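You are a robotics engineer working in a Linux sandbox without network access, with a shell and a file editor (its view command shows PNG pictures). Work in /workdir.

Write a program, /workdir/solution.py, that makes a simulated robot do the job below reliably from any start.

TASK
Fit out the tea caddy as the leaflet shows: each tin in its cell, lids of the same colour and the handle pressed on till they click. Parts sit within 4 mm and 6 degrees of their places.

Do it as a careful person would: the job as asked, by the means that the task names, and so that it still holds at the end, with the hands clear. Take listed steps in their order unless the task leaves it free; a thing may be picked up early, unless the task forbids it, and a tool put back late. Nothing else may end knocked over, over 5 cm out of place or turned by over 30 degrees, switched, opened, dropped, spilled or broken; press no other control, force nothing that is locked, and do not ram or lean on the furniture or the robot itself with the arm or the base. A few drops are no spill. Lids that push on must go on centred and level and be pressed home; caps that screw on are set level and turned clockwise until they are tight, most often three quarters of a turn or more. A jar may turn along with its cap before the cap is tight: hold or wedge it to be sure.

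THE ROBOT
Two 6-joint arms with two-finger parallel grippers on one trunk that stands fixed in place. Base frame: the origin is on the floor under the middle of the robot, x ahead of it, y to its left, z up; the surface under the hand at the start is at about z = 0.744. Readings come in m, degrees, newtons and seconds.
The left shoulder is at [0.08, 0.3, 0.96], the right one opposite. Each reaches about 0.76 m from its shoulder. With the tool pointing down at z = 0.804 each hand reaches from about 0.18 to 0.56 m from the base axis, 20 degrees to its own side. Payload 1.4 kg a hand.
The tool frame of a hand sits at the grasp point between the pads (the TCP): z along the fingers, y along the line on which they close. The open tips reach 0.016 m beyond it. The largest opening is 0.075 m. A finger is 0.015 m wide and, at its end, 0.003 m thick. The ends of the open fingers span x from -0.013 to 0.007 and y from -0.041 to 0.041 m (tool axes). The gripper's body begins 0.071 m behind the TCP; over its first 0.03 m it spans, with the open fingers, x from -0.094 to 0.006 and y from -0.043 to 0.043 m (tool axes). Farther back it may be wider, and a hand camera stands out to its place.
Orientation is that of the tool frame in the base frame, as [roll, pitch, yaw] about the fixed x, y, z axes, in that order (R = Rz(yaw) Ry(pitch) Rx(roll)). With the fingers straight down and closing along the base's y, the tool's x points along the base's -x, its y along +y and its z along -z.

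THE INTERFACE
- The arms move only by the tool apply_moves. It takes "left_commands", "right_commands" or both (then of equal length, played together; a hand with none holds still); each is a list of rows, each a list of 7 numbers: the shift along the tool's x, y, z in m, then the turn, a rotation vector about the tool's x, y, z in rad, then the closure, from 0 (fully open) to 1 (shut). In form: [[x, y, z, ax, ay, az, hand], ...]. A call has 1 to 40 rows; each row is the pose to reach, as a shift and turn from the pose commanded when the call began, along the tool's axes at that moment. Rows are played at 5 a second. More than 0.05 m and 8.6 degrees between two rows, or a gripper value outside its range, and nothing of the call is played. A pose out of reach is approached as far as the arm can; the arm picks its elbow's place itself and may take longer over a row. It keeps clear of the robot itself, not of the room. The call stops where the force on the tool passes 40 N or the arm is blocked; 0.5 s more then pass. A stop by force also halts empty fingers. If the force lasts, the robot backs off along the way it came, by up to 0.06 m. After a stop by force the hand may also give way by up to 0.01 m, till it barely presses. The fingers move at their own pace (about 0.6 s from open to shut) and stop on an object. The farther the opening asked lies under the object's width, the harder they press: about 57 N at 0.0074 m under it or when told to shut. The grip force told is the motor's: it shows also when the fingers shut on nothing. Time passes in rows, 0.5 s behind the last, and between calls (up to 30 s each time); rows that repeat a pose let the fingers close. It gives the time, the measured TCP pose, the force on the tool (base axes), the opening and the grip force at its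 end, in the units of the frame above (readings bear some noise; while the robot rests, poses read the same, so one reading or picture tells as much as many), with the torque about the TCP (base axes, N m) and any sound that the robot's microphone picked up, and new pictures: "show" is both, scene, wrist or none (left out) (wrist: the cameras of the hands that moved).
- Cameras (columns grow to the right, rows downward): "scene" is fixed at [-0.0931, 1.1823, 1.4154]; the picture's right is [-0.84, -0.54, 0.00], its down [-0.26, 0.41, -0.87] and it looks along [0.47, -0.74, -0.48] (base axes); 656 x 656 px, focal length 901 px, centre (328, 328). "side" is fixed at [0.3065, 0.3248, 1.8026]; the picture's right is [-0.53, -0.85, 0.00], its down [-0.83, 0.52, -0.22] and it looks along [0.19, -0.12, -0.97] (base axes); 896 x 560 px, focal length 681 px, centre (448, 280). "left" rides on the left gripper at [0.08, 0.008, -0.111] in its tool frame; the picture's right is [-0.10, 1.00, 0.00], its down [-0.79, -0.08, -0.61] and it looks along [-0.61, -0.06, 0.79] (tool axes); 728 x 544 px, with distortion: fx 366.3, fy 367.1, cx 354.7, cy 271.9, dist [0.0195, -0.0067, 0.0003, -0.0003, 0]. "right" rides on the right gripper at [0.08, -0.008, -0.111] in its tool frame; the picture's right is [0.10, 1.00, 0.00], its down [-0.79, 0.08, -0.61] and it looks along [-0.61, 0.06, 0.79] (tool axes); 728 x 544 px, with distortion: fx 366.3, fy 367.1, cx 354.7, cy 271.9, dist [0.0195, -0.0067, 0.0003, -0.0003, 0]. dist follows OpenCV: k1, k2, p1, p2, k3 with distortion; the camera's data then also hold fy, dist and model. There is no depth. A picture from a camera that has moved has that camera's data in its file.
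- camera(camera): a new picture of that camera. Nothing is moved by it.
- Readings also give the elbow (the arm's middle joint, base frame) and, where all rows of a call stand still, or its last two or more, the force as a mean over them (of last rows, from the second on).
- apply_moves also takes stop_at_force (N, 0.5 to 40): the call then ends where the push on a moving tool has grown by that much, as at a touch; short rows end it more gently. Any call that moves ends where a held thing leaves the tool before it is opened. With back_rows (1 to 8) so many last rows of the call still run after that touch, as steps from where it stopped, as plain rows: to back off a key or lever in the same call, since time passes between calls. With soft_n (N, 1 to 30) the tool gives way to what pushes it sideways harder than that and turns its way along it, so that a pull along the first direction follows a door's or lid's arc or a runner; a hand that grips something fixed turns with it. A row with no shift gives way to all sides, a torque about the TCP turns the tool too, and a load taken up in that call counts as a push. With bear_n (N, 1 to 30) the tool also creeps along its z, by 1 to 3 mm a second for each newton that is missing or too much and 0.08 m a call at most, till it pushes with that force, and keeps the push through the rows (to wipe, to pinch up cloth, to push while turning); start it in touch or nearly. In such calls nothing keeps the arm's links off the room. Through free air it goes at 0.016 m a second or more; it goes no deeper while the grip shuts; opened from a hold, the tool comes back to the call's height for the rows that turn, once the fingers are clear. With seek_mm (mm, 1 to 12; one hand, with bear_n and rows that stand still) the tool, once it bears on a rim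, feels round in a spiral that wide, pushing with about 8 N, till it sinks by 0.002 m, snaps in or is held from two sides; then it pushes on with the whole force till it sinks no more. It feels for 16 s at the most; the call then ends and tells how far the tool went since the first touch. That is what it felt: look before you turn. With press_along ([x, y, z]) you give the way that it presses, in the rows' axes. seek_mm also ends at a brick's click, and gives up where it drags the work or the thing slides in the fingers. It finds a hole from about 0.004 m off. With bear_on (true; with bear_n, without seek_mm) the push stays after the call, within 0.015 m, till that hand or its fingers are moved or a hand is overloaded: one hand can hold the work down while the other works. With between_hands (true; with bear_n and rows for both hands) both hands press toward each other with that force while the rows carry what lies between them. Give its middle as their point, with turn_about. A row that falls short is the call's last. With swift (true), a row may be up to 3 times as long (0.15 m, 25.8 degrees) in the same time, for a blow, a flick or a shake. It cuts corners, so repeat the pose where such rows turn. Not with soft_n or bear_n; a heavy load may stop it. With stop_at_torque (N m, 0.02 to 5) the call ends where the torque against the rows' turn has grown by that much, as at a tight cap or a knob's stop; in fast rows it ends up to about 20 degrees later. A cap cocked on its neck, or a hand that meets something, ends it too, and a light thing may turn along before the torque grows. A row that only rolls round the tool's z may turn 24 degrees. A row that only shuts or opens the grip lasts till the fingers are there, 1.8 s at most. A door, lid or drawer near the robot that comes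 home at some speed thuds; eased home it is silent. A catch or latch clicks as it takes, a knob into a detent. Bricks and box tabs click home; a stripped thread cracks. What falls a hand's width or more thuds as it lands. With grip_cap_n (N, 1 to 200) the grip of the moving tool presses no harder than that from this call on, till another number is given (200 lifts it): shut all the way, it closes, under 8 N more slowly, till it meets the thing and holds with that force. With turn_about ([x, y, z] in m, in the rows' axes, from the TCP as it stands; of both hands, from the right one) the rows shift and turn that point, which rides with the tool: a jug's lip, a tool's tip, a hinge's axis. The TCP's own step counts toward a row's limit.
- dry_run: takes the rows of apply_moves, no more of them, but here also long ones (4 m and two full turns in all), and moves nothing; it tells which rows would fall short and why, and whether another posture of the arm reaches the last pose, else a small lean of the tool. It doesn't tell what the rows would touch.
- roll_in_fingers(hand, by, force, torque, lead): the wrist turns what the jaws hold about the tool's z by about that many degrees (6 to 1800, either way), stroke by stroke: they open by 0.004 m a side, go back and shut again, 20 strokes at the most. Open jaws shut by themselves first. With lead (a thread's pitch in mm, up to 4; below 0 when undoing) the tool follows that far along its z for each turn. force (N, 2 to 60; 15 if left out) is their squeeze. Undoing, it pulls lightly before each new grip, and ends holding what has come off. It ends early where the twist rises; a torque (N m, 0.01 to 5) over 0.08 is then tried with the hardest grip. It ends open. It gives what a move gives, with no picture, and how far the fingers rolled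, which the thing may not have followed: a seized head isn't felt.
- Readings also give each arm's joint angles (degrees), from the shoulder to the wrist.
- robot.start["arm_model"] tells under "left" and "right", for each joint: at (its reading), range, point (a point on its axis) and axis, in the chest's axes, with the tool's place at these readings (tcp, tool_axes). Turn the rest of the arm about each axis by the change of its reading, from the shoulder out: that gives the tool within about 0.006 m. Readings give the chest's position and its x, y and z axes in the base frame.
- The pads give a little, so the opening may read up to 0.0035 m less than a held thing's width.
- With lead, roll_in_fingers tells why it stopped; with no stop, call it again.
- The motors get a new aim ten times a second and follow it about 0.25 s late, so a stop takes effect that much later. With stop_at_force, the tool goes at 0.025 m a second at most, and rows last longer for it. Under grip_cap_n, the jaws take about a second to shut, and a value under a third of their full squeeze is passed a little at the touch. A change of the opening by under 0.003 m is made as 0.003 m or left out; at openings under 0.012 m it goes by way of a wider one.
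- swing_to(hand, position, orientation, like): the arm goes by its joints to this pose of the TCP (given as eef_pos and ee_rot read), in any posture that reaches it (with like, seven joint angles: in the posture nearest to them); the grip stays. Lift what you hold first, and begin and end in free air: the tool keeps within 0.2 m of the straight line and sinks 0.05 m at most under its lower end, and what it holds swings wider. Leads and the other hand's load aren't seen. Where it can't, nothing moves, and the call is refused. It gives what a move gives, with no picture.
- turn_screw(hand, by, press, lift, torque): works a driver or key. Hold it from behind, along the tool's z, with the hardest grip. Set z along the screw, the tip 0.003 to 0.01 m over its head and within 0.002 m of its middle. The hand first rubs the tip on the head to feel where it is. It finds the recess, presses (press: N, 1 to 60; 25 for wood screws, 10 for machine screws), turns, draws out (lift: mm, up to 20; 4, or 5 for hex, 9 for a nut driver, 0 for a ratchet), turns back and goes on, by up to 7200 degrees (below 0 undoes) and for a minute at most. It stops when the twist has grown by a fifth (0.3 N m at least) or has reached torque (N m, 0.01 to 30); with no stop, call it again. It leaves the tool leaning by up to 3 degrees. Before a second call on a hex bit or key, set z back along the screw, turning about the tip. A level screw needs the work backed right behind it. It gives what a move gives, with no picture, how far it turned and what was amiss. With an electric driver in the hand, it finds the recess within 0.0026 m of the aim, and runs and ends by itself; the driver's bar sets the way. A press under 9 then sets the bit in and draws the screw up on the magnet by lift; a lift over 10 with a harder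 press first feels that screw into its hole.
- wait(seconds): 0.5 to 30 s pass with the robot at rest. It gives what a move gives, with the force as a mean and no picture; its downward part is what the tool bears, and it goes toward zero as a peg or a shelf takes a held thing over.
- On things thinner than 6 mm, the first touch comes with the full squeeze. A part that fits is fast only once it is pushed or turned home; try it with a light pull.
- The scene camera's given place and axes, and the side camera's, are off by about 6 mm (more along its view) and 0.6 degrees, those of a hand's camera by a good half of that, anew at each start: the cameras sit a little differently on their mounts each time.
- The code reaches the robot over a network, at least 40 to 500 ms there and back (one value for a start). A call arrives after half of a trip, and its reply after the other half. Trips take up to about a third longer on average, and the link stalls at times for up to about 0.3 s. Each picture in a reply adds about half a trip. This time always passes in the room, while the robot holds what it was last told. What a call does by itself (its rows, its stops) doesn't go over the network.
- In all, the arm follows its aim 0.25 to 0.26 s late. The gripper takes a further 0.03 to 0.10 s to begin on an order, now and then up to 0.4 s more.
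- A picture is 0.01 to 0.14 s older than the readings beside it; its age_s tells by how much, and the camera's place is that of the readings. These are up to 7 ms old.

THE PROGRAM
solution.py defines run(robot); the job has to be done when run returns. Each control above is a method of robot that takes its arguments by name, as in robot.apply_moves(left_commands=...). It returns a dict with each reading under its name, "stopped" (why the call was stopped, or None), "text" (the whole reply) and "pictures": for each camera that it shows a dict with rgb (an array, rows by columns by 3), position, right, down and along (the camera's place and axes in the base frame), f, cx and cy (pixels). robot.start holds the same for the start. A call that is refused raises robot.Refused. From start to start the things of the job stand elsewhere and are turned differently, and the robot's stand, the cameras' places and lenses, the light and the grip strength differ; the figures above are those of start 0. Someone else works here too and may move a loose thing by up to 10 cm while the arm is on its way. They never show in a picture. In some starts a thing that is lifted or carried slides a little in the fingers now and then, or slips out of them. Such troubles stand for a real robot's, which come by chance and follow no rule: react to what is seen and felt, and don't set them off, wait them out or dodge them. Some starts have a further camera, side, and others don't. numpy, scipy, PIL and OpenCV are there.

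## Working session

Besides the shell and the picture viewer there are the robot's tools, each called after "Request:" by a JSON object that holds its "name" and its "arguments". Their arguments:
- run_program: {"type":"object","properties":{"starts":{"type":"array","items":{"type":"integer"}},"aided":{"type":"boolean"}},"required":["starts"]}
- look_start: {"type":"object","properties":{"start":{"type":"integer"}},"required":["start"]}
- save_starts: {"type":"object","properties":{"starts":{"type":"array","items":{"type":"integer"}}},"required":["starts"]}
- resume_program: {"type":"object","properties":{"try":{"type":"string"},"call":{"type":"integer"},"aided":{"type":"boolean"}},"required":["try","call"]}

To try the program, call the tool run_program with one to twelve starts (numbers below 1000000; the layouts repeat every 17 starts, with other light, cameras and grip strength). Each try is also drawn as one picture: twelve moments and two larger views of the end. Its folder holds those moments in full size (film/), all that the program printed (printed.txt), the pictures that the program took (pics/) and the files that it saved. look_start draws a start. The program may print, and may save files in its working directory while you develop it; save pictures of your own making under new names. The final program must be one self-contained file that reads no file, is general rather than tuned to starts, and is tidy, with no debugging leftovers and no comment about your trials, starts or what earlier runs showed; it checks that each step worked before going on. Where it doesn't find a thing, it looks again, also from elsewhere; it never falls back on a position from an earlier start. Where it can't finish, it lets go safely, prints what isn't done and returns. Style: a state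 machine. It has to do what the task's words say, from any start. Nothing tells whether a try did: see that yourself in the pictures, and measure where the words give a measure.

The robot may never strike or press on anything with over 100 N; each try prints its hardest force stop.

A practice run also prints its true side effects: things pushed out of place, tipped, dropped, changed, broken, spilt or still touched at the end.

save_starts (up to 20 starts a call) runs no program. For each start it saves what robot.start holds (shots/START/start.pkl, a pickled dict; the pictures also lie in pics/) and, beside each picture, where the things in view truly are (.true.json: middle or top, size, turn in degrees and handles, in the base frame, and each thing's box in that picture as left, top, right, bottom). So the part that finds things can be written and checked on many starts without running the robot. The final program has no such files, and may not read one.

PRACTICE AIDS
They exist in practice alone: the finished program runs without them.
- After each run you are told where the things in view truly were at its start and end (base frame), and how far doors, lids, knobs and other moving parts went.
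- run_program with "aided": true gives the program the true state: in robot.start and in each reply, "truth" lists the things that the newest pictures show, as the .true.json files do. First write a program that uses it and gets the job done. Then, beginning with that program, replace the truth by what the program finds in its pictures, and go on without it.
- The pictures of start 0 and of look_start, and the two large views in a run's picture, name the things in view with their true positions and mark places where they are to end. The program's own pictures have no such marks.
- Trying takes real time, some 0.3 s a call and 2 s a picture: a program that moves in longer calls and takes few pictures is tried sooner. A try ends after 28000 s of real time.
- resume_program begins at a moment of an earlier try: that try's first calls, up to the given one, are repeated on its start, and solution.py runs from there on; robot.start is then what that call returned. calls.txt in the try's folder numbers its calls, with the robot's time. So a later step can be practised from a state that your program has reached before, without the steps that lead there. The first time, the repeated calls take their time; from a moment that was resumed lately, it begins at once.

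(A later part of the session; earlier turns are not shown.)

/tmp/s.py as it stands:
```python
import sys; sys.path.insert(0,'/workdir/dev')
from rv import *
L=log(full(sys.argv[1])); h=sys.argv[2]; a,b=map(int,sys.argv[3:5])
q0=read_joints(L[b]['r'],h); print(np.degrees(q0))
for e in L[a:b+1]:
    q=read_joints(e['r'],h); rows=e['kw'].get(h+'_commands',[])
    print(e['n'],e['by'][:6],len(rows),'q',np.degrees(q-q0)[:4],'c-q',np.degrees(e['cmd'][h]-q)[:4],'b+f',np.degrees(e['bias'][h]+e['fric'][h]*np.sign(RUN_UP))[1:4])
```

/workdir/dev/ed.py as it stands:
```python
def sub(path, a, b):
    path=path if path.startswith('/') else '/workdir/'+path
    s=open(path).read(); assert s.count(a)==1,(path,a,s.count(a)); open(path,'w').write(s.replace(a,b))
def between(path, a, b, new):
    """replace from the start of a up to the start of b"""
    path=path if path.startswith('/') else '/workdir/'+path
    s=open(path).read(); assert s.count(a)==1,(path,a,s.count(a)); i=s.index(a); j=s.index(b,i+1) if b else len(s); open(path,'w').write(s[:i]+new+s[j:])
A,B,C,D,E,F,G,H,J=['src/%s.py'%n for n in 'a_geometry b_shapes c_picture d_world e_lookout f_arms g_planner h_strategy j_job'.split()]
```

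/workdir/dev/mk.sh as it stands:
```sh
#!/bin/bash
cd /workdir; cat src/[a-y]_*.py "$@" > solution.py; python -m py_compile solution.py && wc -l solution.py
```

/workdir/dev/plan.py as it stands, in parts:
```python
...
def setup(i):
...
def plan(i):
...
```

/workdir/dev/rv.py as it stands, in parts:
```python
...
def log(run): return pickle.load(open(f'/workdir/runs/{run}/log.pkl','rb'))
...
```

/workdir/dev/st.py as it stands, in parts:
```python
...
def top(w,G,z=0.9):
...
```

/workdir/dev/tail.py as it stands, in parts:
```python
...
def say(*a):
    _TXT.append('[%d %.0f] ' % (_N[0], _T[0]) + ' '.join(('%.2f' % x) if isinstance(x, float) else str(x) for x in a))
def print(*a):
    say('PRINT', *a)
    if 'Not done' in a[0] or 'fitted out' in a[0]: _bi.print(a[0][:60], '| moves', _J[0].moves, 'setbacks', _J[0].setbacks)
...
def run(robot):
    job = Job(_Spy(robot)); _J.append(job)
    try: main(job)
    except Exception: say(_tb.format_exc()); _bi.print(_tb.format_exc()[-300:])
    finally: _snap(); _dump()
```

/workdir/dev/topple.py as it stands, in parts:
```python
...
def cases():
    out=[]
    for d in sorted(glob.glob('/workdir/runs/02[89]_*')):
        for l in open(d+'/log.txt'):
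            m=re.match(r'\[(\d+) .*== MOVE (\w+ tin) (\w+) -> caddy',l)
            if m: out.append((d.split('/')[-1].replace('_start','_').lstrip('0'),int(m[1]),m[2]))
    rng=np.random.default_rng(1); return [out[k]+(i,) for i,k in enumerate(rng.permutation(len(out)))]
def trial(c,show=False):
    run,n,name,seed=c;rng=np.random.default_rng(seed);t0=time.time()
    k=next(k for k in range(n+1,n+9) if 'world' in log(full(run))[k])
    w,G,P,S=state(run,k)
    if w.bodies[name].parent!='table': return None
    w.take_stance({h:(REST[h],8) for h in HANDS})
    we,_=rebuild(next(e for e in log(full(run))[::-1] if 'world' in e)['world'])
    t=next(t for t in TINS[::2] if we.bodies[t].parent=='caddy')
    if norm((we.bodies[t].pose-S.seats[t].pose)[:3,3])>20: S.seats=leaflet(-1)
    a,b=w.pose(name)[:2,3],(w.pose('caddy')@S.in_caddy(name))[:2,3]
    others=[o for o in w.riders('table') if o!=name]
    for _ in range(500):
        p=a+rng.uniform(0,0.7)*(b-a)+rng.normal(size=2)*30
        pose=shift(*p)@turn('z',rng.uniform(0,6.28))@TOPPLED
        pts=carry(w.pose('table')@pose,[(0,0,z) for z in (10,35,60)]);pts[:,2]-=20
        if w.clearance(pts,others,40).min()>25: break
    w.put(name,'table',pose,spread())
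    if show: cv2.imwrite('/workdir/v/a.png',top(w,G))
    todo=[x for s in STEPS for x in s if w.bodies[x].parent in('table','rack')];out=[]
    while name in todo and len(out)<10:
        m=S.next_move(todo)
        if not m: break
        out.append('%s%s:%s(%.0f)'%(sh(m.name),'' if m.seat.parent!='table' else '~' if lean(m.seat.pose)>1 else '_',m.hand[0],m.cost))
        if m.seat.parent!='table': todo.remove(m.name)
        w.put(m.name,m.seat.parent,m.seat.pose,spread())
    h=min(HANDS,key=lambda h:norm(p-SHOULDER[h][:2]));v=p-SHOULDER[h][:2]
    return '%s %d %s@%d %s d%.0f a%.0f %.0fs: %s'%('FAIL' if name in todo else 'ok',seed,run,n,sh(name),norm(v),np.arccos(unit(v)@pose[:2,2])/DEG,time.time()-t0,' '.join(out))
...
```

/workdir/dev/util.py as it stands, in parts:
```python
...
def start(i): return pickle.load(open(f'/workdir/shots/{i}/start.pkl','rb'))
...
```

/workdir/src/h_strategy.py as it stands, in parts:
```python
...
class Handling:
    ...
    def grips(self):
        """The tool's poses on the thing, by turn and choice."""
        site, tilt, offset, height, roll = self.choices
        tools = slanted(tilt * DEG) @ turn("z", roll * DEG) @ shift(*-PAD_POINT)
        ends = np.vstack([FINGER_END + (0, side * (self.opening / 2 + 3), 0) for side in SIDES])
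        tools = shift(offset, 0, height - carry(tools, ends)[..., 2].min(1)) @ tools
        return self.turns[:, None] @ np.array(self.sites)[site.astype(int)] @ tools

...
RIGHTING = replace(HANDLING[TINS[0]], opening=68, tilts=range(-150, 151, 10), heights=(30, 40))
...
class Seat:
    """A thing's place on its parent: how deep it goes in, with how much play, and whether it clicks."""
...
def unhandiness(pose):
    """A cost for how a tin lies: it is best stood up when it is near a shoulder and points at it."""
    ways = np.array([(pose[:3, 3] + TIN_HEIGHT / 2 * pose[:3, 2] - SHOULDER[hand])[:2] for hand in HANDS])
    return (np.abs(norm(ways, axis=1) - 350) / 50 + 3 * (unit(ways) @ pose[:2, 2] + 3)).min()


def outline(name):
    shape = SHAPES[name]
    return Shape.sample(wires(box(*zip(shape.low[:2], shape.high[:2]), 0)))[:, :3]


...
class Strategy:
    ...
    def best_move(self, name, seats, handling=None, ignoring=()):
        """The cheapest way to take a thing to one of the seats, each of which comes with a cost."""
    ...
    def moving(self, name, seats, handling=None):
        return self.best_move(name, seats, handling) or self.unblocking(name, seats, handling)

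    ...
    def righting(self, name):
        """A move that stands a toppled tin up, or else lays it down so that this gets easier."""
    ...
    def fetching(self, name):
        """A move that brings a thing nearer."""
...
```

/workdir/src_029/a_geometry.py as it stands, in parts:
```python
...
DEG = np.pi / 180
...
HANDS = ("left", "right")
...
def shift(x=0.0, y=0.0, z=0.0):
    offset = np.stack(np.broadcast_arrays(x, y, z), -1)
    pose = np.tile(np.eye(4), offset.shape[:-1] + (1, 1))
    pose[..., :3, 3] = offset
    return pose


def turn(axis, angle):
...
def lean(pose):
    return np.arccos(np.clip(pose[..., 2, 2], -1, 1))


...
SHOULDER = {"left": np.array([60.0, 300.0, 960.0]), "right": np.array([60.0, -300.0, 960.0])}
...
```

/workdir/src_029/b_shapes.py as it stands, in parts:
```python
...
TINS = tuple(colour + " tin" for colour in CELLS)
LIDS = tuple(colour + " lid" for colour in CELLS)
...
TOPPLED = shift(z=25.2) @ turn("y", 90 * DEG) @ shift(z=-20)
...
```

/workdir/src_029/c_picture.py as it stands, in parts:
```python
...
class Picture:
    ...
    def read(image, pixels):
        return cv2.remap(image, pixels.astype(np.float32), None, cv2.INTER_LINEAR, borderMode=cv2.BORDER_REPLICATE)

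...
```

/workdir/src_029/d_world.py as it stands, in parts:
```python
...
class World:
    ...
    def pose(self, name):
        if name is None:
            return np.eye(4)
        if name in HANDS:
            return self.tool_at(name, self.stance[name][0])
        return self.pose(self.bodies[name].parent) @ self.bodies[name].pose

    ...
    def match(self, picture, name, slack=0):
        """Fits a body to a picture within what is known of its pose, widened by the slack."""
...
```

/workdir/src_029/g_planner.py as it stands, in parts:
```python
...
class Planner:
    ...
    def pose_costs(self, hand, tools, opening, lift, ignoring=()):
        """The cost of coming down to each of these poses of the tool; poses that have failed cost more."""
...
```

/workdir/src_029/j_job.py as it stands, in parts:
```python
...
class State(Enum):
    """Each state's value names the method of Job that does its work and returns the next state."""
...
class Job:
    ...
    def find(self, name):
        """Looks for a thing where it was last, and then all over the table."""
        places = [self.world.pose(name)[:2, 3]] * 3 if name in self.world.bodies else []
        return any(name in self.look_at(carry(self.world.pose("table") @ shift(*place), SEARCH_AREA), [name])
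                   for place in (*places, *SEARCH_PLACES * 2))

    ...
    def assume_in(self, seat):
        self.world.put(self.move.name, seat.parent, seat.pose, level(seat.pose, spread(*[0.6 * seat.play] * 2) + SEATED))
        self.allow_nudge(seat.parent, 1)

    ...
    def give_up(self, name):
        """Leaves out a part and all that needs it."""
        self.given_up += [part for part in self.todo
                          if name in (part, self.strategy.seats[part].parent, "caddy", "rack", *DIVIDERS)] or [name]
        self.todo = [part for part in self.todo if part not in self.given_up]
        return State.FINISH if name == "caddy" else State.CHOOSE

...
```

```bash
cd /workdir/dev && export OMP_NUM_THREADS=1 && python - <<'E'
from ed import *
between(H,'def unhandiness(pose):','def outline(name):','')
between(H,'    def righting(self, name):','    def fetching(self, name):','''    def righting(self, name):
        """A move that stands a toppled tin up, or else lays it down where it can be taken more nearly end-on."""
        spots = self.spots(name, count=40)
        beds = [(Seat("table", spot.pose @ turn("z", yaw * DEG) @ shift(-15) @ TOPPLED), cost)
                for (spot, cost), yaw in product(spots, range(0, 360, 45))]
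        poses = self.world.pose("table") @ np.reshape([bed.pose for bed, _ in beds], (-1, 1, 1, 4, 4))
        at_present, onward = (np.min([self.planner.pose_costs(hand, tools, RIGHTING.opening, RIGHTING.lift, [name])
                                      + RIGHTING.costs for hand in HANDS], (0, -2, -1))
                              for tools in (self.world.pose(name) @ RIGHTING.grips, poses @ RIGHTING.grips[::18]))
        beds = [(bed, cost + 2 * more) for (bed, cost), more in zip(beds, onward) if more < at_present - 0.5]
        return self.moving(name, spots + sorted(beds, key=lambda bed: bed[1]))

''')
E
cd ..; dev/mk.sh dev/tail.py; sed -i "s#glob.glob('/workdir/runs/02\[89\]_\*')):#glob.glob('/workdir/runs/02[89]_*')):#; s#    if w.bodies\[name\].parent!='table': return None#    if w.bodies[name].parent!='table' or run in('29_100','29_103'): return None#" dev/topple.py; timeout 570 python dev/topple.py 120 > /tmp/top.txt; grep -c ^ok /tmp/top.txt; grep FAIL /tmp/top.txt; grep "~" /tmp/top.txt | head -30
```

```text
2318 solution.py
107
FAIL 35 28_69@164 gT d691 a55 7s: 
FAIL 41 28_16@398 bT d600 a40 8s: 
FAIL 45 28_16@370 oT d647 a31 7s: bT:l(4)
FAIL 73 28_16@344 pT d653 a13 15s: oT:r(3) bT:l(5) pL_:l(4)
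FAIL 107 29_101@212 pT d652 a15 13s: oT:r(2) bT:l(5) pL_:l(4)
ok 0 28_42@404 pT d490 a16 5s: pT~:l(9) pT:l(4)
ok 2 29_109@196 gT d364 a30 5s: rT:l(1) yT:r(1) gT~:l(6) gT:l(5)
ok 3 29_107@210 rT d566 a72 4s: gT:l(0) rT~:l(8) rT:l(5)
ok 5 28_42@285 rT d346 a4 8s: yT:l(2) rT~:l(10) rT_:l(2) rT:l(1)
ok 8 29_101@252 bT d615 a66 30s: rL_:l(4) pL_:l(4) bT~:l(13) bT_:r(2) bT:r(2)
ok 9 29_102@286 oT d352 a90 9s: bT:l(2) oT~:r(18) oT_:l(2) oT:l(2)
ok 10 29_109@278 bT d493 a48 5s: oT:l(0) pT:l(0) bT~:l(8) bT:l(5)
ok 11 28_43@298 pT d617 a13 5s: oT:l(0) bT:l(1) pT~:l(15) pT:l(5)
ok 18 28_6@315 oT d514 a39 4s: pT:l(1) oT~:l(8) oT:l(7)
ok 19 28_70@273 yT d534 a48 6s: rT:l(2) gT:l(0) oT_:l(1) yT~:l(11) yT:r(7)
ok 22 28_10@337 pT d340 a22 4s: pT~:l(5) pT:l(4)
ok 24 28_6@261 yT d396 a21 5s: yT~:l(7) yT:l(5)
ok 26 28_70@329 gT d464 a88 3s: gT~:l(7) gT:l(4)
ok 33 28_13@217 rT d464 a83 7s: gT:l(0) rT~:l(6) rT_:l(1) rT:l(0)
ok 36 28_36@295 pT d512 a119 7s: pT~:l(5) pT:l(6)
ok 38 28_22@220 rT d519 a25 4s: gT:l(0) rT~:l(10) rT:l(5)
ok 39 28_27@214 bT d618 a68 13s: oT:l(1) pT:l(0) caddy_:l(2) bT~:l(10) bT:l(4)
ok 40 28_70@357 pT d545 a45 4s: oT:l(1) bT:l(1) pT~:l(10) pT:r(6)
ok 42 28_43@218 yT d304 a52 5s: rT:l(1) gT:l(1) yT~:l(8) yT:l(4)
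ok 43 29_108@202 gT d369 a41 7s: gT~:r(6) gT:l(4)
ok 44 28_27@218 bT d626 a6 18s: oT:l(1) pT:l(0) gL_:r(4) caddy_:l(2) bT~:l(14) bT:r(5)
ok 47 29_107@321 bT d461 a81 6s: bT~:l(6) bT:l(5)
ok 49 29_110@206 rT d419 a6 5s: yT:r(3) rT~:l(8) rT:l(6)
ok 51 29_108@176 rT d551 a48 6s: gT:l(0) rT~:l(10) rT:r(6)
ok 52 29_110@232 yT d630 a30 4s: yT~:r(14) yT:l(5)
ok 53 28_16@313 rT d361 a36 9s: rT~:l(6) rT_:l(1) rT:l(1)
ok 56 29_104@473 bT d393 a83 4s: bT~:l(6) bT:l(4)
ok 60 28_43@244 rT d493 a7 4s: gT:l(1) rT~:l(9) rT:l(8)
ok 64 29_106@183 yT d337 a174 9s: rT:l(0) gT:l(0) yT~:l(8) yT_:l(1) yT:l(1)
ok 66 29_102@180 yT d606 a127 6s: rT:l(0) gT:l(0) yT~:l(8) yT:l(4)
```

```bash
cd /workdir && cat dev/res.py; cat /tmp/t1.py; cat dev/tail.py
```

```text
"""res.py run call script : build a solution that restores the job's state at a look call; the script defines test(job)"""
import sys; sys.path.insert(0,'/workdir/dev')
from st import *
import base64,zlib,os
run,n=sys.argv[1],int(sys.argv[2]); e=log(full(run))[n]; assert 'world' in e
w,G,P,S=state(run,n)
def plain(x):
    if isinstance(x,np.ndarray): return ('@',x.tolist())
    if isinstance(x,dict): return {k:plain(v) for k,v in x.items()}
    if isinstance(x,(tuple,list)): return [plain(v) for v in x]
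    return x
blob=base64.b64encode(zlib.compress(pickle.dumps(plain(dict(w=e['world'],reaches=G.reaches,heights=G.heights,bias=e['bias'],fric=e['fric'])))))
open('/tmp/res_tail.py','w').write('''
import base64 as _b64, zlib as _zl
def _un(x):
    if isinstance(x, tuple): return np.array(x[1])
    if isinstance(x, dict): return {k: _un(v) for k, v in x.items()}
    return [_un(v) for v in x] if isinstance(x, list) else x
def main(job):
    d = _un(_pk.loads(_zl.decompress(_b64.b64decode(%r)))); s = d['w']; w = job.world; sh = {n: b.shape for n, b in w.bodies.items()}
    w.bodies = {n: Body(p, T, SHAPES.get(n) or sh.get(n)) for n, (p, T) in s['bodies'].items()}
    w.spans, w.values, w.covariance, w.slack = s['spans'], s['values'], s['cov'], s['slack']
    job.lookout.sightings = {n: 2 * (n in w.bodies) for n in SHAPES}; job.ground.reaches, job.ground.heights = d['reaches'], d['heights']
    job.todo = [n for n in job.todo if w.bodies[n].parent in ('table', 'rack', *HANDS)]
    for h in HANDS: job.arms.set_opening(h, 0 if w.riders(h) else job.arms.opening(h)); job.arms.regain(h)
    job.look(*HANDS)
    test(job)
'''%blob+open(sys.argv[3]).read())
os.system('dev/mk.sh dev/tail.py /tmp/res_tail.py')
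def test(job):
    job.front = 1 if (inv(job.world.pose('caddy')) @ job.world.pose('green tin'))[1, 3] * CELLS['green'][1] > 0 else -1
    job.strategy.seats = leaflet(job.front); job.strategy.arranged = True
    state = State.CHOOSE
    while 'yellow tin' in job.todo and _N[0] < 90:
        state = getattr(job, state.value)()


# ================================================================ dev only
import pickle as _pk, time as _tm, traceback as _tb, sys as _sys, builtins as _bi
np.set_printoptions(precision=1, suppress=True, linewidth=200)
_LOG = []; _N = [0]; _TXT = []; _J = []; _T = [0]
def say(*a):
    _TXT.append('[%d %.0f] ' % (_N[0], _T[0]) + ' '.join(('%.2f' % x) if isinstance(x, float) else str(x) for x in a))
def print(*a):
    say('PRINT', *a)
    if 'Not done' in a[0] or 'fitted out' in a[0]: _bi.print(a[0][:60], '| moves', _J[0].moves, 'setbacks', _J[0].setbacks)
class _Spy:
    def __init__(s, r): s._r = r; s.start = r.start; s.Refused = r.Refused; s._rec('start', {}, r.start)
    def _rec(s, f, kw, rep):
        rep = dict(rep); rep['pictures'] = {c: {k: v for k, v in d.items() if k != 'rgb'} for c, d in (rep.get('pictures') or {}).items()}
        _T[0] = rep.get('time_s', _T[0])
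        _LOG.append(dict(n=_N[0], f=f, kw=kw, r=rep, by=_sys._getframe(4).f_code.co_name if f != 'start' else ''))
    def __getattr__(s, f):
        def call(*a, **kw):
            _snap()
            if _N[0] > 1000: raise RuntimeError('too many calls')
            _N[0] += 1; rep = getattr(s._r, f)(*a, **kw); s._rec(f, kw, rep)
            snd = [l for l in rep['text'].split('\n') if l and ('out of reach' in l or not l.startswith(('time_s', 'left', 'right', 'chest', 'truth', 'stops so'))) and 'png' not in l and 'icture' not in l]
            if rep.get('stopped') or snd: say('REPLY', rep.get('stopped'), str(snd)[:300])
            if _N[0] % 10 == 0: _dump(_N[0] % 200 == 0)
            return rep
        return call
def _state(w):
    return dict(bodies={n: (b.parent, b.pose) for n, b in w.bodies.items()}, spans=dict(w.spans), values=deepcopy(w.values), cov=w.covariance.astype(np.float64), stance=dict(w.stance), slack=deepcopy(w.slack))
def _snap():
    if _J:
        j = _J[0]; w = j.world
        _LOG[-1].update(cmd=dict(j.arms.command), poses={n: w.pose(n) for n in [*w.bodies, *HANDS]}, parents={n: b.parent for n, b in w.bodies.items()}, bias=deepcopy(j.arms.bias), fric=deepcopy(j.arms.extra_friction))
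def _dump(full=True):
    if full: _pk.dump(_LOG, open('log.pkl', 'wb'))
    open('log.txt', 'w').write('\n'.join(_TXT) + '\n')
def _wrap(cls, name, before=None, after=None):
    f = getattr(cls, name)
    def g(s, *a, **k):
        if before: before(s, *a, **k)
        r = f(s, *a, **k)
        if after: after(s, r, *a, **k)
        return r
    setattr(cls, name, g)
def _short(n): return ''.join(x[:2] if i == 0 else x[0].upper() for i, x in enumerate(n.split()))
def _mis(j):
    m = j.move
    if not m or m.name not in j.world.bodies: return ''
    r = inv(j.seat_pose()) @ j.world.pose(m.name)
    return '%s lean %s' % (j.misfit()[:1 if SHAPES[m.name].rings else 2].ravel(), r[:2, 2] / DEG) if norm(r[:3, 3]) < 70 else ''
def _chosen(j, r):
    m = j.move
    if r is State.REACH:
        g = j.seat_pose() @ m.handling.grips[0, 0]
        say('== MOVE', m.name, m.hand, '->', m.seat.parent, 'cost %.1f tilt %.0f' % (m.cost, np.arccos(-m.grip[2, 2]) / DEG), 'from', j.world.pose(m.name)[:2, 3].round(), 'to', j.seat_pose()[:2, 3].round())
def _pre(j, pics, *a, **k): _LOG[-1]['world'] = _state(j.world)
_wrap(Job, 'choose', after=_chosen)
_wrap(Job, 'study', _pre, lambda j, r, p, *a, **k: say('  look', ''.join(x.camera[0] for x in p), ' '.join(_short(n) for n in SHAPES if n in r and (not j.move or n in (j.move.name, j.move.seat.parent, 'caddy', 'rack'))), len(r), _mis(j)))
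_wrap(Job, 'survey', after=lambda j, r: _pk.dump((j.ground.views, j.ground.votes), open('map.pkl', 'wb')))
for _s in State:
    if _s.value not in ('choose', 'done'): _wrap(Job, _s.value, lambda j, s=_s: say(s.name))
def _err(A, hand, tool):
    _LOG[-1]['goal'] = tool; return A.slopes(hand) @ (A.world.joints_for(hand, tool) - A.joints(hand))
_S = [0]
_wrap(Arms, 'go', after=lambda A, r, hand, tool, *a, **k: say('  go', _err(A, hand, tool), _mis(_J[0])))
_wrap(Arms, 'settle', lambda *a, **k: _S.__setitem__(0, _N[0]), lambda A, r, hand, tool, *a, **k: say('  settle', _N[0] - _S[0], a[0], _err(A, hand, tool)))
_wrap(Arms, 'dip', after=lambda A, r, hand, d: say('  dip', _mis(_J[0])))
_wrap(Arms, 'push', after=lambda A, r, hand, p, *F, **k: say('  push', np.array(F[-1]), 'felt', A.reply[hand + '_contact_force'], _mis(_J[0])))
_wrap(Arms, 'work_fingers', after=lambda A, r, hand, o: say('  fingers', o, A.opening(hand), A.reply.get(hand + '_grasp_force')))
def main(job): job.run()
def run(robot):
    job = Job(_Spy(robot)); _J.append(job)
    try: main(job)
    except Exception: say(_tb.format_exc()); _bi.print(_tb.format_exc()[-300:])
    finally: _snap(); _dump()
```

```bash
cd /workdir && export OMP_NUM_THREADS=1 && cat > dev/tip.py <<'E'

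def main(job):
    """practice only: each tin is tipped over first, to exercise the recovery"""
    rng = np.random.default_rng(int(abs(job.robot.start['left_eef_pos'][0]) * 1e4)); tipped = set(); S = job.strategy
    job.todo = [n for n in job.todo if n not in LIDS]
    old = S.next_move
    def next_move(todo):
        if todo[0] == 'handle': job.moves = 999; return None
        m = old(todo)
        if m and m.name in TINS and m.name not in tipped and m.seat.depth and m.handling is not RIGHTING:
            tipped.add(m.name); seats = []
            for spot, c in S.spots(m.name)[:8]:
                way = spot.pose[:2, 3] - SHOULDER[m.hand][:2]
                for a in rng.uniform(-110, 110, 6):
                    seats.append((Seat('table', shift(*spot.pose[:3, 3]) @ turn('z', np.arctan2(*way[::-1]) + a * DEG) @ shift(-5) @ turn('y', 46 * DEG) @ shift(-25.2)), c + rng.uniform(0, 6)))
            t = S.best_move(m.name, sorted(seats, key=lambda s: s[1]), replace(m.handling, parting=68))
            if t: say('TIP', m.name); return t
        return m
    S.next_move = next_move
    chk = Job.check
    def check(j):
        if 0.5 < lean(j.move.seat.pose) < 1:
            j.assume_in(Seat('table', shift(*j.world.pose(j.move.name)[:2, 3]))); j.lookout.sightings[j.move.name] = 0
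            return State.CHOOSE if j.find(j.move.name) else j.give_up(j.move.name)
        return chk(j)
    Job.check = check
    job.run()
E
dev/mk.sh dev/tail.py && timeout 500 python dev/fake.py 33 | tail -3; dev/mk.sh dev/tail.py dev/tip.py && timeout 500 python dev/fake.py 33 | tail -3
```

```text
2318 solution.py
The caddy is fitted out. | moves 17 setbacks 0
[277 588] == MOVE yellow lid right -> yellow tin cost 7.7 tilt 44 from [ 665. -110.] to [500.  67.]
[353 751] PRINT The caddy is fitted out.
2345 solution.py
[284 624] == MOVE orange tin right -> table cost 2.4 tilt 50 from [659.   8.] to [542.  71.]
[324 714] == MOVE blue tin left -> table cost 3.1 tilt 56 from [758. 318.] to [554. 262.]
[364 803] PRINT Not done: handle
```

Request:
{"name": "run_program", "arguments": {"starts": [0,3,9,108,110,42], "aided": true}}

```text
start 0: the program ran to its end; ended at 1541 s after 605 calls; force stops 0; side effects: caddy tin green on the floor; picture: runs/030_start0/film.png
truly, at the start (base frame, m): tea caddy middle [0.527, 0.186, 0.766], turned -84.0 degrees; long divider middle [0.655, -0.04, 0.768], turned -87.0 degrees; short divider middle [0.575, -0.044, 0.768], turned -87.0 degrees; short divider middle [0.615, -0.042, 0.768], turned -87.0 degrees; green tea tin middle [0.339, 0.387, 0.779], turned -168.0 degrees; red tea tin middle [0.451, 0.381, 0.779], turned 99.0 degrees; yellow tea tin middle [0.641, 0.268, 0.779], turned -166.0 degrees; blue tea tin middle [0.653, 0.123, 0.779], turned 71.0 degrees; orange tea tin middle [0.385, 0.247, 0.779], turned 168.0 degrees; purple tea tin middle [0.548, 0.367, 0.779], turned 20.0 degrees; green tin lid middle [0.42, -0.048, 0.751], turned 166.0 degrees; red tin lid middle [0.346, 0.524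, 0.751], turned -77.0 degrees; yellow tin lid middle [0.392, 0.08, 0.751], turned 52.0 degrees; blue tin lid middle [0.473, -0.18, 0.751], turned 81.0 degrees; orange tin lid middle [0.362, -0.2, 0.751], turned 71.0 degrees; purple tin lid middle [0.378, 0.165, 0.751], turned 25.0 degrees
truly, at the end (base frame, m): tea caddy middle [0.522, 0.188, 0.766], turned -84.0 degrees; long divider middle [0.522, 0.188, 0.769], turned -84.0 degrees; short divider middle [0.525, 0.159, 0.769], turned 6.0 degrees; short divider middle [0.519, 0.217, 0.769], turned 6.0 degrees; green tea tin middle [0.14, 0.447, 0.029], turned -4.0 degrees; red tea tin middle [0.551, 0.192, 0.785], turned -112.0 degrees; yellow tea tin middle [0.558, 0.132, 0.785], turned -7.0 degrees; blue tea tin middle [0.488, 0.245, 0.785], turned -103.0 degrees; orange tea tin middle [0.494, 0.184, 0.785], turned -167.0 degrees; purple tea tin middle [0.498, 0.128, 0.785], turned -69.0 degrees; green tin lid middle [0.309, 0.111, 0.751], turned -164.0 degrees; red tin lid middle [0.348, 0.567, 0.751], turned -95.0 degrees; yellow tin lid middle [0.39, 0.328, 0.751], turned -8.0 degrees; blue tin lid middle [0.294, 0.208, 0.751], turned 134.0 degrees; orange tin lid middle [0.362, -0.2, 0.751], turned 71.0 degrees; purple tin lid middle [0.378, 0.163, 0.751], turned 25.0 degrees
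Not done: green tin, handle | moves 1000 setbacks 0

start 3: the program ran to its end; ended at 1346 s after 566 calls; force stops 0; side effects: none; picture: runs/030_start3/film.png
truly, at the start (base frame, m): tea caddy middle [0.598, 0.065, 0.758], turned 6.0 degrees; long divider middle [0.567, -0.155, 0.76], turned -67.0 degrees; short divider middle [0.493, -0.186, 0.76], turned -67.0 degrees; short divider middle [0.53, -0.17, 0.76], turned -67.0 degrees; green tea tin middle [0.48, 0.32, 0.771], turned -39.0 degrees; red tea tin middle [0.647, 0.189, 0.771], turned -82.0 degrees; yellow tea tin middle [0.391, 0.314, 0.771], turned 159.0 degrees; blue tea tin middle [0.499, 0.198, 0.771], turned 4.0 degrees; orange tea tin middle [0.658, 0.423, 0.771], turned 90.0 degrees; purple tea tin middle [0.562, 0.354, 0.771], turned 120.0 degrees; green tin lid middle [0.377, -0.116, 0.743], turned 79.0 degrees; red tin lid middle [0.443, 0.417, 0.743], turned -6.0 degrees; yellow tin lid middle [0.39, -0.217, 0.743], turned -23.0 degrees; blue tin lid middle [0.51, -0.362, 0.743], turned -70.0 degrees; orange tin lid middle [0.406, -0.313, 0.743], turned 77.0 degrees; purple tin lid middle [0.408, 0.089, 0.743], turned -73.0 degrees
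truly, at the end (base frame, m): tea caddy middle [0.415, 0.004, 0.758], turned 31.0 degrees; long divider middle [0.415, 0.004, 0.761], turned 31.0 degrees; short divider middle [0.44, 0.019, 0.761], turned 121.0 degrees; short divider middle [0.389, -0.011, 0.761], turned 121.0 degrees; green tea tin middle [0.346, 0.0, 0.777], turned 94.0 degrees; red tea tin middle [0.401, 0.028, 0.777], turned 91.0 degrees; yellow tea tin middle [0.451, 0.061, 0.777], turned -75.0 degrees; blue tea tin middle [0.377, -0.051, 0.777], turned -165.0 degrees; orange tea tin middle [0.428, -0.02, 0.777], turned 122.0 degrees; purple tea tin middle [0.721, 0.274, 0.761], turned 174.0 degrees; green tin lid middle [0.319, 0.111, 0.743], turned -161.0 degrees; red tin lid middle [0.443, 0.417, 0.743], turned -6.0 degrees; yellow tin lid middle [0.353, -0.237, 0.743], turned -23.0 degrees; blue tin lid middle [0.51, -0.362, 0.743], turned -70.0 degrees; orange tin lid middle [0.406, -0.313, 0.743], turned 77.0 degrees; purple tin lid middle [0.4, 0.17, 0.743], turned -14.0 degrees
Not done: purple tin, handle | moves 1000 setbacks 1

start 9: the program ran to its end; ended at 1520 s after 531 calls; force stops 0; side effects: caddy tin blue on the floor; caddy tin orange on the floor; picture: runs/030_start9/film.png
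truly, at the start (base frame, m): tea caddy middle [0.532, 0.142, 0.768], turned -85.0 degrees; long divider middle [0.615, -0.157, 0.77], turned -94.0 degrees; short divider middle [0.535, -0.152, 0.77], turned -94.0 degrees; short divider middle [0.575, -0.155, 0.77], turned -94.0 degrees; green tea tin middle [0.657, 0.455, 0.782], turned 79.0 degrees; red tea tin middle [0.642, 0.352, 0.782], turned -136.0 degrees; yellow tea tin middle [0.397, 0.436, 0.782], turned -161.0 degrees; blue tea tin middle [0.461, 0.336, 0.782], turned -121.0 degrees; orange tea tin middle [0.362, 0.212, 0.782], turned -99.0 degrees; purple tea tin middle [0.706, 0.245, 0.782], turned 144.0 degrees; green tin lid middle [0.473, -0.024, 0.753], turned -21.0 degrees; red tin lid middle [0.381, 0.341, 0.753], turned -87.0 degrees; yellow tin lid middle [0.39, -0.049, 0.753], turned -98.0 degrees; blue tin lid middle [0.401, -0.21, 0.753], turned -92.0 degrees; orange tin lid middle [0.381, -0.13, 0.753], turned -61.0 degrees; purple tin lid middle [0.394, 0.092, 0.753], turned -21.0 degrees
truly, at the end (base frame, m): tea caddy middle [0.511, 0.173, 0.768], turned -84.0 degrees; long divider middle [0.51, 0.173, 0.771], turned -84.0 degrees; short divider middle [0.513, 0.144, 0.771], turned 6.0 degrees; short divider middle [0.508, 0.203, 0.771], turned 6.0 degrees; green tea tin middle [0.826, 0.467, 0.771], turned -170.0 degrees; red tea tin middle [0.542, 0.177, 0.788], turned 23.0 degrees; yellow tea tin middle [0.546, 0.116, 0.788], turned 145.0 degrees; blue tea tin middle [0.589, 0.689, 0.031], turned -80.0 degrees; orange tea tin middle [0.163, -0.226, 0.031], turned 141.0 degrees; purple tea tin middle [0.762, 0.459, 0.771], turned 12.0 degrees; green tin lid middle [0.33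, 0.037, 0.753], turned 9.0 degrees; red tin lid middle [0.381, 0.341, 0.753], turned -87.0 degrees; yellow tin lid middle [0.428, 0.018, 0.753], turned -88.0 degrees; blue tin lid middle [0.339, 0.139, 0.753], turned -71.0 degrees; orange tin lid middle [0.547, 0.35, 0.753], turned -158.0 degrees; purple tin lid middle [0.394, 0.092, 0.753], turned -21.0 degrees
Not done: green tin, orange tin, blue tin, purple tin, handl | moves 1000 setbacks 0

start 108: the program ran to its end; ended at 1294 s after 477 calls; force stops 0; side effects: none; picture: runs/030_start108/film.png
truly, at the start (base frame, m): tea caddy middle [0.503, -0.001, 0.754], turned -92.0 degrees; long divider middle [0.559, -0.288, 0.756], turned -86.0 degrees; short divider middle [0.479, -0.293, 0.756], turned -86.0 degrees; short divider middle [0.519, -0.29, 0.756], turned -86.0 degrees; green tea tin middle [0.336, 0.335, 0.768], turned 132.0 degrees; red tea tin middle [0.518, 0.18, 0.768], turned -149.0 degrees; yellow tea tin middle [0.426, 0.212, 0.768], turned -85.0 degrees; blue tea tin middle [0.512, 0.381, 0.768], turned -80.0 degrees; orange tea tin middle [0.623, 0.277, 0.768], turned 144.0 degrees; purple tea tin middle [0.61, 0.184, 0.768], turned 125.0 degrees; green tin lid middle [0.37, -0.051, 0.739], turned 148.0 degrees; red tin lid middle [0.333, 0.059, 0.739], turned -41.0 degrees; yellow tin lid middle [0.395, -0.206, 0.739], turned 73.0 degrees; blue tin lid middle [0.734, -0.266, 0.739], turned 31.0 degrees; orange tin lid middle [0.309, -0.255, 0.739], turned -91.0 degrees; purple tin lid middle [0.307, -0.163, 0.739], turned 63.0 degrees
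truly, at the end (base frame, m): tea caddy middle [0.493, -0.004, 0.754], turned -92.0 degrees; long divider middle [0.493, -0.004, 0.757], turned 88.0 degrees; short divider middle [0.492, -0.033, 0.757], turned -2.0 degrees; short divider middle [0.494, 0.026, 0.757], turned -2.0 degrees; green tea tin middle [0.523, 0.054, 0.774], turned -125.0 degrees; red tea tin middle [0.522, -0.004, 0.774], turned -19.0 degrees; yellow tea tin middle [0.518, -0.062, 0.774], turned -93.0 degrees; blue tea tin middle [0.463, 0.057, 0.774], turned -149.0 degrees; orange tea tin middle [0.462, -0.001, 0.774], turned -79.0 degrees; purple tea tin middle [0.461, -0.061, 0.774], turned 97.0 degrees; green tin lid middle [0.37, -0.051, 0.739], turned 148.0 degrees; red tin lid middle [0.304, -0.034, 0.739], turned -33.0 degrees; yellow tin lid middle [0.352, -0.335, 0.739], turned 43.0 degrees; blue tin lid middle [0.734, -0.266, 0.739], turned 31.0 degrees; orange tin lid middle [0.309, -0.255, 0.739], turned -91.0 degrees; purple tin lid middle [0.307, -0.163, 0.739], turned 63.0 degrees
Not done: handle | moves 1000 setbacks 1

start 110: the program ran to its end; ended at 1389 s after 553 calls; force stops 0; side effects: caddy tin orange on the floor; picture: runs/030_start110/film.png
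truly, at the start (base frame, m): tea caddy middle [0.544, 0.033, 0.764], turned -99.0 degrees; long divider middle [0.595, -0.239, 0.766], turned -95.0 degrees; short divider middle [0.515, -0.232, 0.766], turned -95.0 degrees; short divider middle [0.555, -0.236, 0.766], turned -95.0 degrees; green tea tin middle [0.594, 0.245, 0.778], turned 81.0 degrees; red tea tin middle [0.43, 0.446, 0.778], turned 11.0 degrees; yellow tea tin middle [0.678, 0.024, 0.778], turned -85.0 degrees; blue tea tin middle [0.521, 0.359, 0.778], turned 102.0 degrees; orange tea tin middle [0.335, 0.352, 0.778], turned -72.0 degrees; purple tea tin middle [0.676, 0.36, 0.778], turned 75.0 degrees; green tin lid middle [0.394, 0.112, 0.749], turned 19.0 degrees; red tin lid middle [0.418, 0.2, 0.749], turned -9.0 degrees; yellow tin lid middle [0.4, -0.201, 0.749], turned 3.0 degrees; blue tin lid middle [0.39, -0.106, 0.749], turned 99.0 degrees; orange tin lid middle [0.384, 0.003, 0.749], turned -67.0 degrees; purple tin lid middle [0.417, 0.307, 0.749], turned -166.0 degrees
truly, at the end (base frame, m): tea caddy middle [0.418, 0.013, 0.764], turned -124.0 degrees; long divider middle [0.419, 0.013, 0.767], turned -124.0 degrees; short divider middle [0.402, -0.011, 0.767], turned 146.0 degrees; short divider middle [0.435, 0.038, 0.767], turned -34.0 degrees; green tea tin middle [0.475, 0.048, 0.784], turned 68.0 degrees; red tea tin middle [0.442, -0.003, 0.784], turned 156.0 degrees; yellow tea tin middle [0.409, -0.053, 0.784], turned 159.0 degrees; blue tea tin middle [0.429, 0.078, 0.784], turned 54.0 degrees; orange tea tin middle [0.414, 0.095, 0.027], turned 81.0 degrees; purple tea tin middle [0.36, -0.018, 0.784], turned 22.0 degrees; green tin lid middle [0.331, 0.145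, 0.749], turned 89.0 degrees; red tin lid middle [0.418, 0.2, 0.749], turned -9.0 degrees; yellow tin lid middle [0.349, -0.224, 0.749], turned 3.0 degrees; blue tin lid middle [0.311, -0.132, 0.749], turned 99.0 degrees; orange tin lid middle [0.312, 0.065, 0.749], turned 23.0 degrees; purple tin lid middle [0.417, 0.307, 0.749], turned -166.0 degrees
Not done: orange tin, handle | moves 1000 setbacks 0

start 42: the program ran to its end; ended at 1334 s after 473 calls; force stops 0; side effects: caddy tin blue on the floor; caddy tin orange on the floor; picture: runs/030_start42/film.png
truly, at the start (base frame, m): tea caddy middle [0.494, 0.036, 0.757], turned -99.0 degrees; long divider middle [0.545, -0.237, 0.759], turned -95.0 degrees; short divider middle [0.465, -0.229, 0.759], turned -95.0 degrees; short divider middle [0.505, -0.233, 0.759], turned -95.0 degrees; green tea tin middle [0.544, 0.247, 0.77], turned 81.0 degrees; red tea tin middle [0.38, 0.448, 0.77], turned 11.0 degrees; yellow tea tin middle [0.628, 0.027, 0.77], turned -85.0 degrees; blue tea tin middle [0.471, 0.361, 0.77], turned 102.0 degrees; orange tea tin middle [0.285, 0.355, 0.77], turned -72.0 degrees; purple tea tin middle [0.626, 0.363, 0.77], turned 75.0 degrees; green tin lid middle [0.344, 0.115, 0.742], turned 19.0 degrees; red tin lid middle [0.368, 0.203, 0.742], turned -9.0 degrees; yellow tin lid middle [0.35, -0.198, 0.742], turned 3.0 degrees; blue tin lid middle [0.34, -0.103, 0.742], turned 99.0 degrees; orange tin lid middle [0.334, 0.006, 0.742], turned -67.0 degrees; purple tin lid middle [0.367, 0.31, 0.742], turned -166.0 degrees
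truly, at the end (base frame, m): tea caddy middle [0.486, 0.03, 0.757], turned -100.0 degrees; long divider middle [0.486, 0.03, 0.76], turned -100.0 degrees; short divider middle [0.481, 0.001, 0.76], turned 170.0 degrees; short divider middle [0.491, 0.059, 0.76], turned 170.0 degrees; green tea tin middle [0.523, 0.084, 0.776], turned 53.0 degrees; red tea tin middle [0.516, 0.025, 0.776], turned 150.0 degrees; yellow tea tin middle [0.506, -0.034, 0.776], turned 138.0 degrees; blue tea tin middle [0.875, 0.803, 0.02], turned -82.0 degrees; orange tea tin middle [0.559, 0.652, 0.02], turned -36.0 degrees; purple tea tin middle [0.446, -0.021, 0.776], turned 15.0 degrees; green tin lid middle [0.344, 0.115, 0.742], turned 19.0 degrees; red tin lid middle [0.368, 0.203, 0.742], turned -9.0 degrees; yellow tin lid middle [0.35, -0.198, 0.742], turned 3.0 degrees; blue tin lid middle [0.34, -0.103, 0.742], turned 99.0 degrees; orange tin lid middle [0.334, 0.006, 0.742], turned -67.0 degrees; purple tin lid middle [0.367, 0.31, 0.742], turned -166.0 degrees
Not done: blue tin, orange tin, handle | moves 1000 setbacks 0
```

```bash
cd /workdir && export OMP_NUM_THREADS=1 && cat > dev/tipsum.py <<'E'
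import sys,re,glob; sys.path.insert(0,'/workdir/dev')
from st import *
for d in sorted(glob.glob('/workdir/runs/%03d_*'%int(sys.argv[1]))):
    L=log(d.split('/')[-1]);T=open(d+'/log.txt').read().split('\n');out={}
    tip=False
    for l in T:
        m=re.match(r'\[(\d+) .*== MOVE (\w+) tin (\w+) -> (\w+) cost (\S+) tilt (\S+) from \[(.*?)\] to \[(.*?)\]',l)
        f=lambda s:','.join(x.rstrip('.') for x in s.split())
        if m: out.setdefault(m[2],[]).append('%s@%s%s t%s %s>%s'%('TIP' if tip else '',m[1],m[3][0],m[6],'' if tip else f(m[7]),f(m[8]) if m[4]=='table' else 'IN'));last=m[2]
        if 'PRINT' in l and 'Not done' not in l and out: out[last].append(l[:60])
        tip='TIP' in l
    print(d[-12:])
    for k,v in out.items(): print('  ',k[:2],' | '.join(v))
E
python dev/tipsum.py 30
```

```text
s/030_start0
   ye TIP@226l t32 >646,248 | @322l t90 729,259>317,418 | @349l t50 319,419>IN
   re TIP@244l t4 >459,392 | @381l t60 465,390>505,343 | @400l t40 505,341>IN
   gr TIP@263l t8 >375,418
   pu TIP@428l t2 >452,451 | @447l t50 441,446>470,440 | @463l t8 471,440>IN
   or TIP@488l t2 >380,273 | @505l t60 341,270>IN
   bl TIP@534l t44 >481,412 | @553l t60 557,424>557,378 | @572l t40 561,379>IN
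030_start108
   gr TIP@131l t4 >355,352 | @152r t40 359,342>IN
   re TIP@182l t2 >523,188 | @244l t40 490,173>490,180 | @263l t26 490,179>IN
   ye TIP@200l t2 >372,159 | @217l t60 358,161>IN
   bl TIP@290l t2 >515,342 | @310l t40 522,340>IN
   or TIP@337l t26 >532,308 | @376l t80 585,293>532,333 | @394l t40 534,333>IN
   pu TIP@359l t26 >552,242 | @419l t100 610,263>451,253 | @436l t40 454,254>IN | [444 1202] PRINT LIFT: stopped in row 9 (left hand): the hel | @447l t40 451,282>IN
030_start110
   gr TIP@228l t20 >518,188 | @247l t2 518,173>IN
   re TIP@274l t2 >430,433 | @291l t2 430,454>IN
   ye TIP@317l t50 >590,147 | @336l t90 694,136>528,115 | @353l t50 528,115>IN
   bl TIP@381l t8 >549,379 | @398l t60 499,353>526,329 | @414l t60 524,328>IN
   or TIP@442l t8 >328,409
   pu TIP@503l t38 >553,362 | @522l t50 473,401>IN
s/030_start3
   ye TIP@226l t20 >367,292 | @303l t70 401,258>357,305 | [311 722] PRINT LIFT: stopped in row 10 (left hand): the hel | @314l t90 452,224>438,236 | @332l t60 441,238>IN
   re TIP@244l t32 >550,100 | @260l t10 548,87>IN
   gr TIP@287l t20 >551,292 | @361l t70 556,295>516,267 | @379l t40 516,269>IN
   pu TIP@405l t14 >518,278
   or TIP@422l t38 >569,352 | @454l t60 650,372>605,362 | @473l t40 607,358>570,350 | @490l t14 570,350>IN
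   bl TIP@438l t26 >528,242 | @517l t80 642,276>594,317 | @533l t40 594,317>IN
/030_start42
   gr TIP@115l t4 >570,240 | @205l t70 651,187>589,190 | @224l t40 588,191>IN
   re TIP@135l t4 >419,472 | @153l t40 405,471>IN
   ye TIP@182l t44 >477,298 | @259l t80 536,355>552,375 | @277l t40 551,376>IN
   bl TIP@306l t14 >461,440
   or TIP@367l t8 >337,469
   pu TIP@427l t26 >540,323 | @446l t4 538,335>IN
s/030_start9
   ye TIP@237l t32 >421,452 | @339l t70 426,459>352,247 | @359l t40 343,244>IN
   re TIP@255l t32 >580,420 | @274l t80 574,395>600,421 | @292l t40 601,423>IN
   gr TIP@321l t38 >638,379
   pu TIP@387l t44 >589,462
   or TIP@406l t2 >355,218
   bl TIP@466l t20 >393,464
```

```bash
cd /workdir && export OMP_NUM_THREADS=1 && cat > /tmp/t.py <<'E'
import sys; sys.path.insert(0,'/workdir/dev')
from st import *
import plan
np.set_printoptions(precision=0,suppress=True)
w,G=plan.setup(11)
im=top(w,G,0.8)
for n in LIDS+TINS: print(n,w.pose(n)[:3,3])
cv2.imwrite('/workdir/v/a.png',im)
E
python /tmp/t.py; sed -n 95,191p src/a_geometry.py
```

```text
green lid [ 256. -184.  734.]
red lid [499.  67. 734.]
yellow lid [ 591. -216.  734.]
blue lid [ 158. -219.  734.]
def grid(*axes):
    return np.stack(np.meshgrid(*axes, indexing="ij"), -1).reshape(-1, len(axes)).astype(float)


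# ---------------------------------------------------------------- the arms' kinematics

SHOULDER = {"left": np.array([60.0, 300.0, 960.0]), "right": np.array([60.0, -300.0, 960.0])}
UPPER_ARM, FOREARM, FOREARM_BEND = 264.0, np.hypot(245, 60), np.arctan2(245, 60)
JOINTS = (((0, 0, 0), "z", 1), ((20, 0, 0), "y", 1), ((0, 0, UPPER_ARM), "y", 1),
          ((245, 0, 60), "y", 1), ((74, 0, 0), "z", -1), ((0, 0, 0), "x", 1))
FLANGE = shift(166.3, 0, -44) @ turn("y", 90 * DEG)
LOWEST = np.array([-120, -80, -72, -85, -85, -114]) * DEG
HIGHEST = np.array([120, 112, 80, 85, 85, 114]) * DEG
SWING, LIFT, PLANE, ALL = np.array([[1, 0, 0, 0, 0, 0], [0, 1, 0, 0, 0, 0], [0, 1, 1, 1, 0, 0], [1, 1, 1, 1, 1, 1]], bool)


def links(hand, joints):
    """The poses of the six joints and of the tool."""
    pose, poses = shift(*SHOULDER[hand]), []
    for k, (offset, axis, sign) in enumerate(JOINTS):
        pose = pose @ shift(*offset) @ turn(axis, sign * joints[..., k])
        poses.append(pose)
    return poses + [pose @ FLANGE]


def forward(hand, joints):
    return links(hand, joints)[-1]


def jacobian(hand, joints):
    """The tool's motion, in its own axes, for each joint's turn."""
    *poses, tool = links(hand, joints)
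    return np.array([sign * adjoint(inv(tool) @ pose)[:, 3 + "xyz".index(axis)]
                     for pose, (_, axis, sign) in zip(poses, JOINTS)]).T


def torques(hand, joints, point, force):
    """What the joints have to give for a force at a point of the tool."""
    *poses, tool = links(hand, joints)
    place = carry(tool, [point])[..., 0, :]
    return np.stack([sign * (np.cross(place - pose[..., :3, 3], force) * pose[..., :3, "xyz".index(axis)]).sum(-1)
                     for pose, (_, axis, sign) in zip(poses, JOINTS)], -1)


def bend(out, up):
    """Shoulder and elbow angles that put the wrist so far out and up from the shoulder, or as far as it gets."""
    cosine = (out ** 2 + up ** 2 - UPPER_ARM ** 2 - FOREARM ** 2) / (2 * UPPER_ARM * FOREARM)
    elbow = np.arccos(np.clip(cosine, -1, np.cos(LOWEST[2] + FOREARM_BEND)))
    inner = np.arctan2(FOREARM * np.sin(elbow), UPPER_ARM + FOREARM * np.cos(elbow))
    return np.arctan2(out, up) - inner, elbow - FOREARM_BEND


def inverse(hand, tool):
    wrist = shift(*-SHOULDER[hand]) @ tool @ inv(FLANGE)
    swing = np.arctan2(wrist[..., 1, 3], wrist[..., 0, 3])
    wrist = turn("z", -swing) @ wrist
    yaw = -np.arcsin(np.clip(wrist[..., 1, 0], -1, 1))
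    pitch = np.arctan2(-wrist[..., 2, 0], wrist[..., 0, 0])
    rest = turn("z", yaw) @ turn("y", -pitch) @ wrist
    roll = np.arctan2(rest[..., 2, 1], rest[..., 1, 1])
    shoulder, elbow = bend(wrist[..., 0, 3] - 20 - 74 * np.cos(pitch), wrist[..., 2, 3] + 74 * np.sin(pitch))
    return np.stack([swing, shoulder, elbow, pitch - shoulder - elbow, yaw, roll], -1)


def leeway(joints):
    """How far the joints are from their nearest limit."""
    return np.minimum(joints - LOWEST, HIGHEST - joints).min(-1)


def raised(joints, height):
    """The posture with the hand lifted, and drawn in as far as the reach demands."""
    upper, fore = joints[1], joints[1] + joints[2] + FOREARM_BEND
    out = UPPER_ARM * np.sin(upper) + FOREARM * np.sin(fore)
    up = UPPER_ARM * np.cos(upper) + FOREARM * np.cos(fore)
    reach = max(np.hypot(out, up), 505)
    up = min(up + height, 480)
    shoulder, elbow = bend(min(out, np.sqrt(reach ** 2 - up ** 2)), up)
    lifted = np.r_[joints[0], shoulder, elbow, joints[1:4].sum() - shoulder - elbow, joints[4:]]
    return np.clip(lifted, np.minimum(LOWEST, joints), np.maximum(HIGHEST, joints))


def read_tool(reply, hand):
    tool = shift(*np.array(reply[hand + "_eef_pos"]) * 1000)
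    tool[:3, :3] = Rotation.from_euler("xyz", reply[hand + "_ee_rot"], degrees=True).as_matrix()
    return tool


def read_joints(reply, hand):
    """Joint angles, with the elbow up, that agree best with the rounded readings of both joints and tool."""
    joints = (np.array(reply[hand + "_joint angles"])[[0, 1, 3, 4, 5, 6]] - [0, 0, 90, 0, 90, 0]) * DEG
    if hand == "left":
        joints *= [-1, 1, 1, 1, -1, -1]
    scale = np.repeat([1, 1 / DEG], 3)
    error = to_vector(inv(forward(hand, joints)) @ read_tool(reply, hand)) * scale
    slopes = jacobian(hand, joints) * scale[:, None] * DEG
    joints += solve(slopes.T @ slopes + np.eye(6), slopes.T @ error) * DEG
    return joints if joints[2] > LOWEST[2] else inverse(hand, forward(hand, joints))Traceback (most recent call last):
  File "/tmp/t.py", line 7, in <module>
    for n in LIDS+TINS: print(n,w.pose(n)[:3,3])
                                ~~~~~~^^^
  File "/workdir/src/d_world.py", line 155, in pose
    return self.pose(self.bodies[name].parent) @ self.bodies[name].pose
                     ~~~~~~~~~~~^^^^^^
KeyError: 'orange lid'
```

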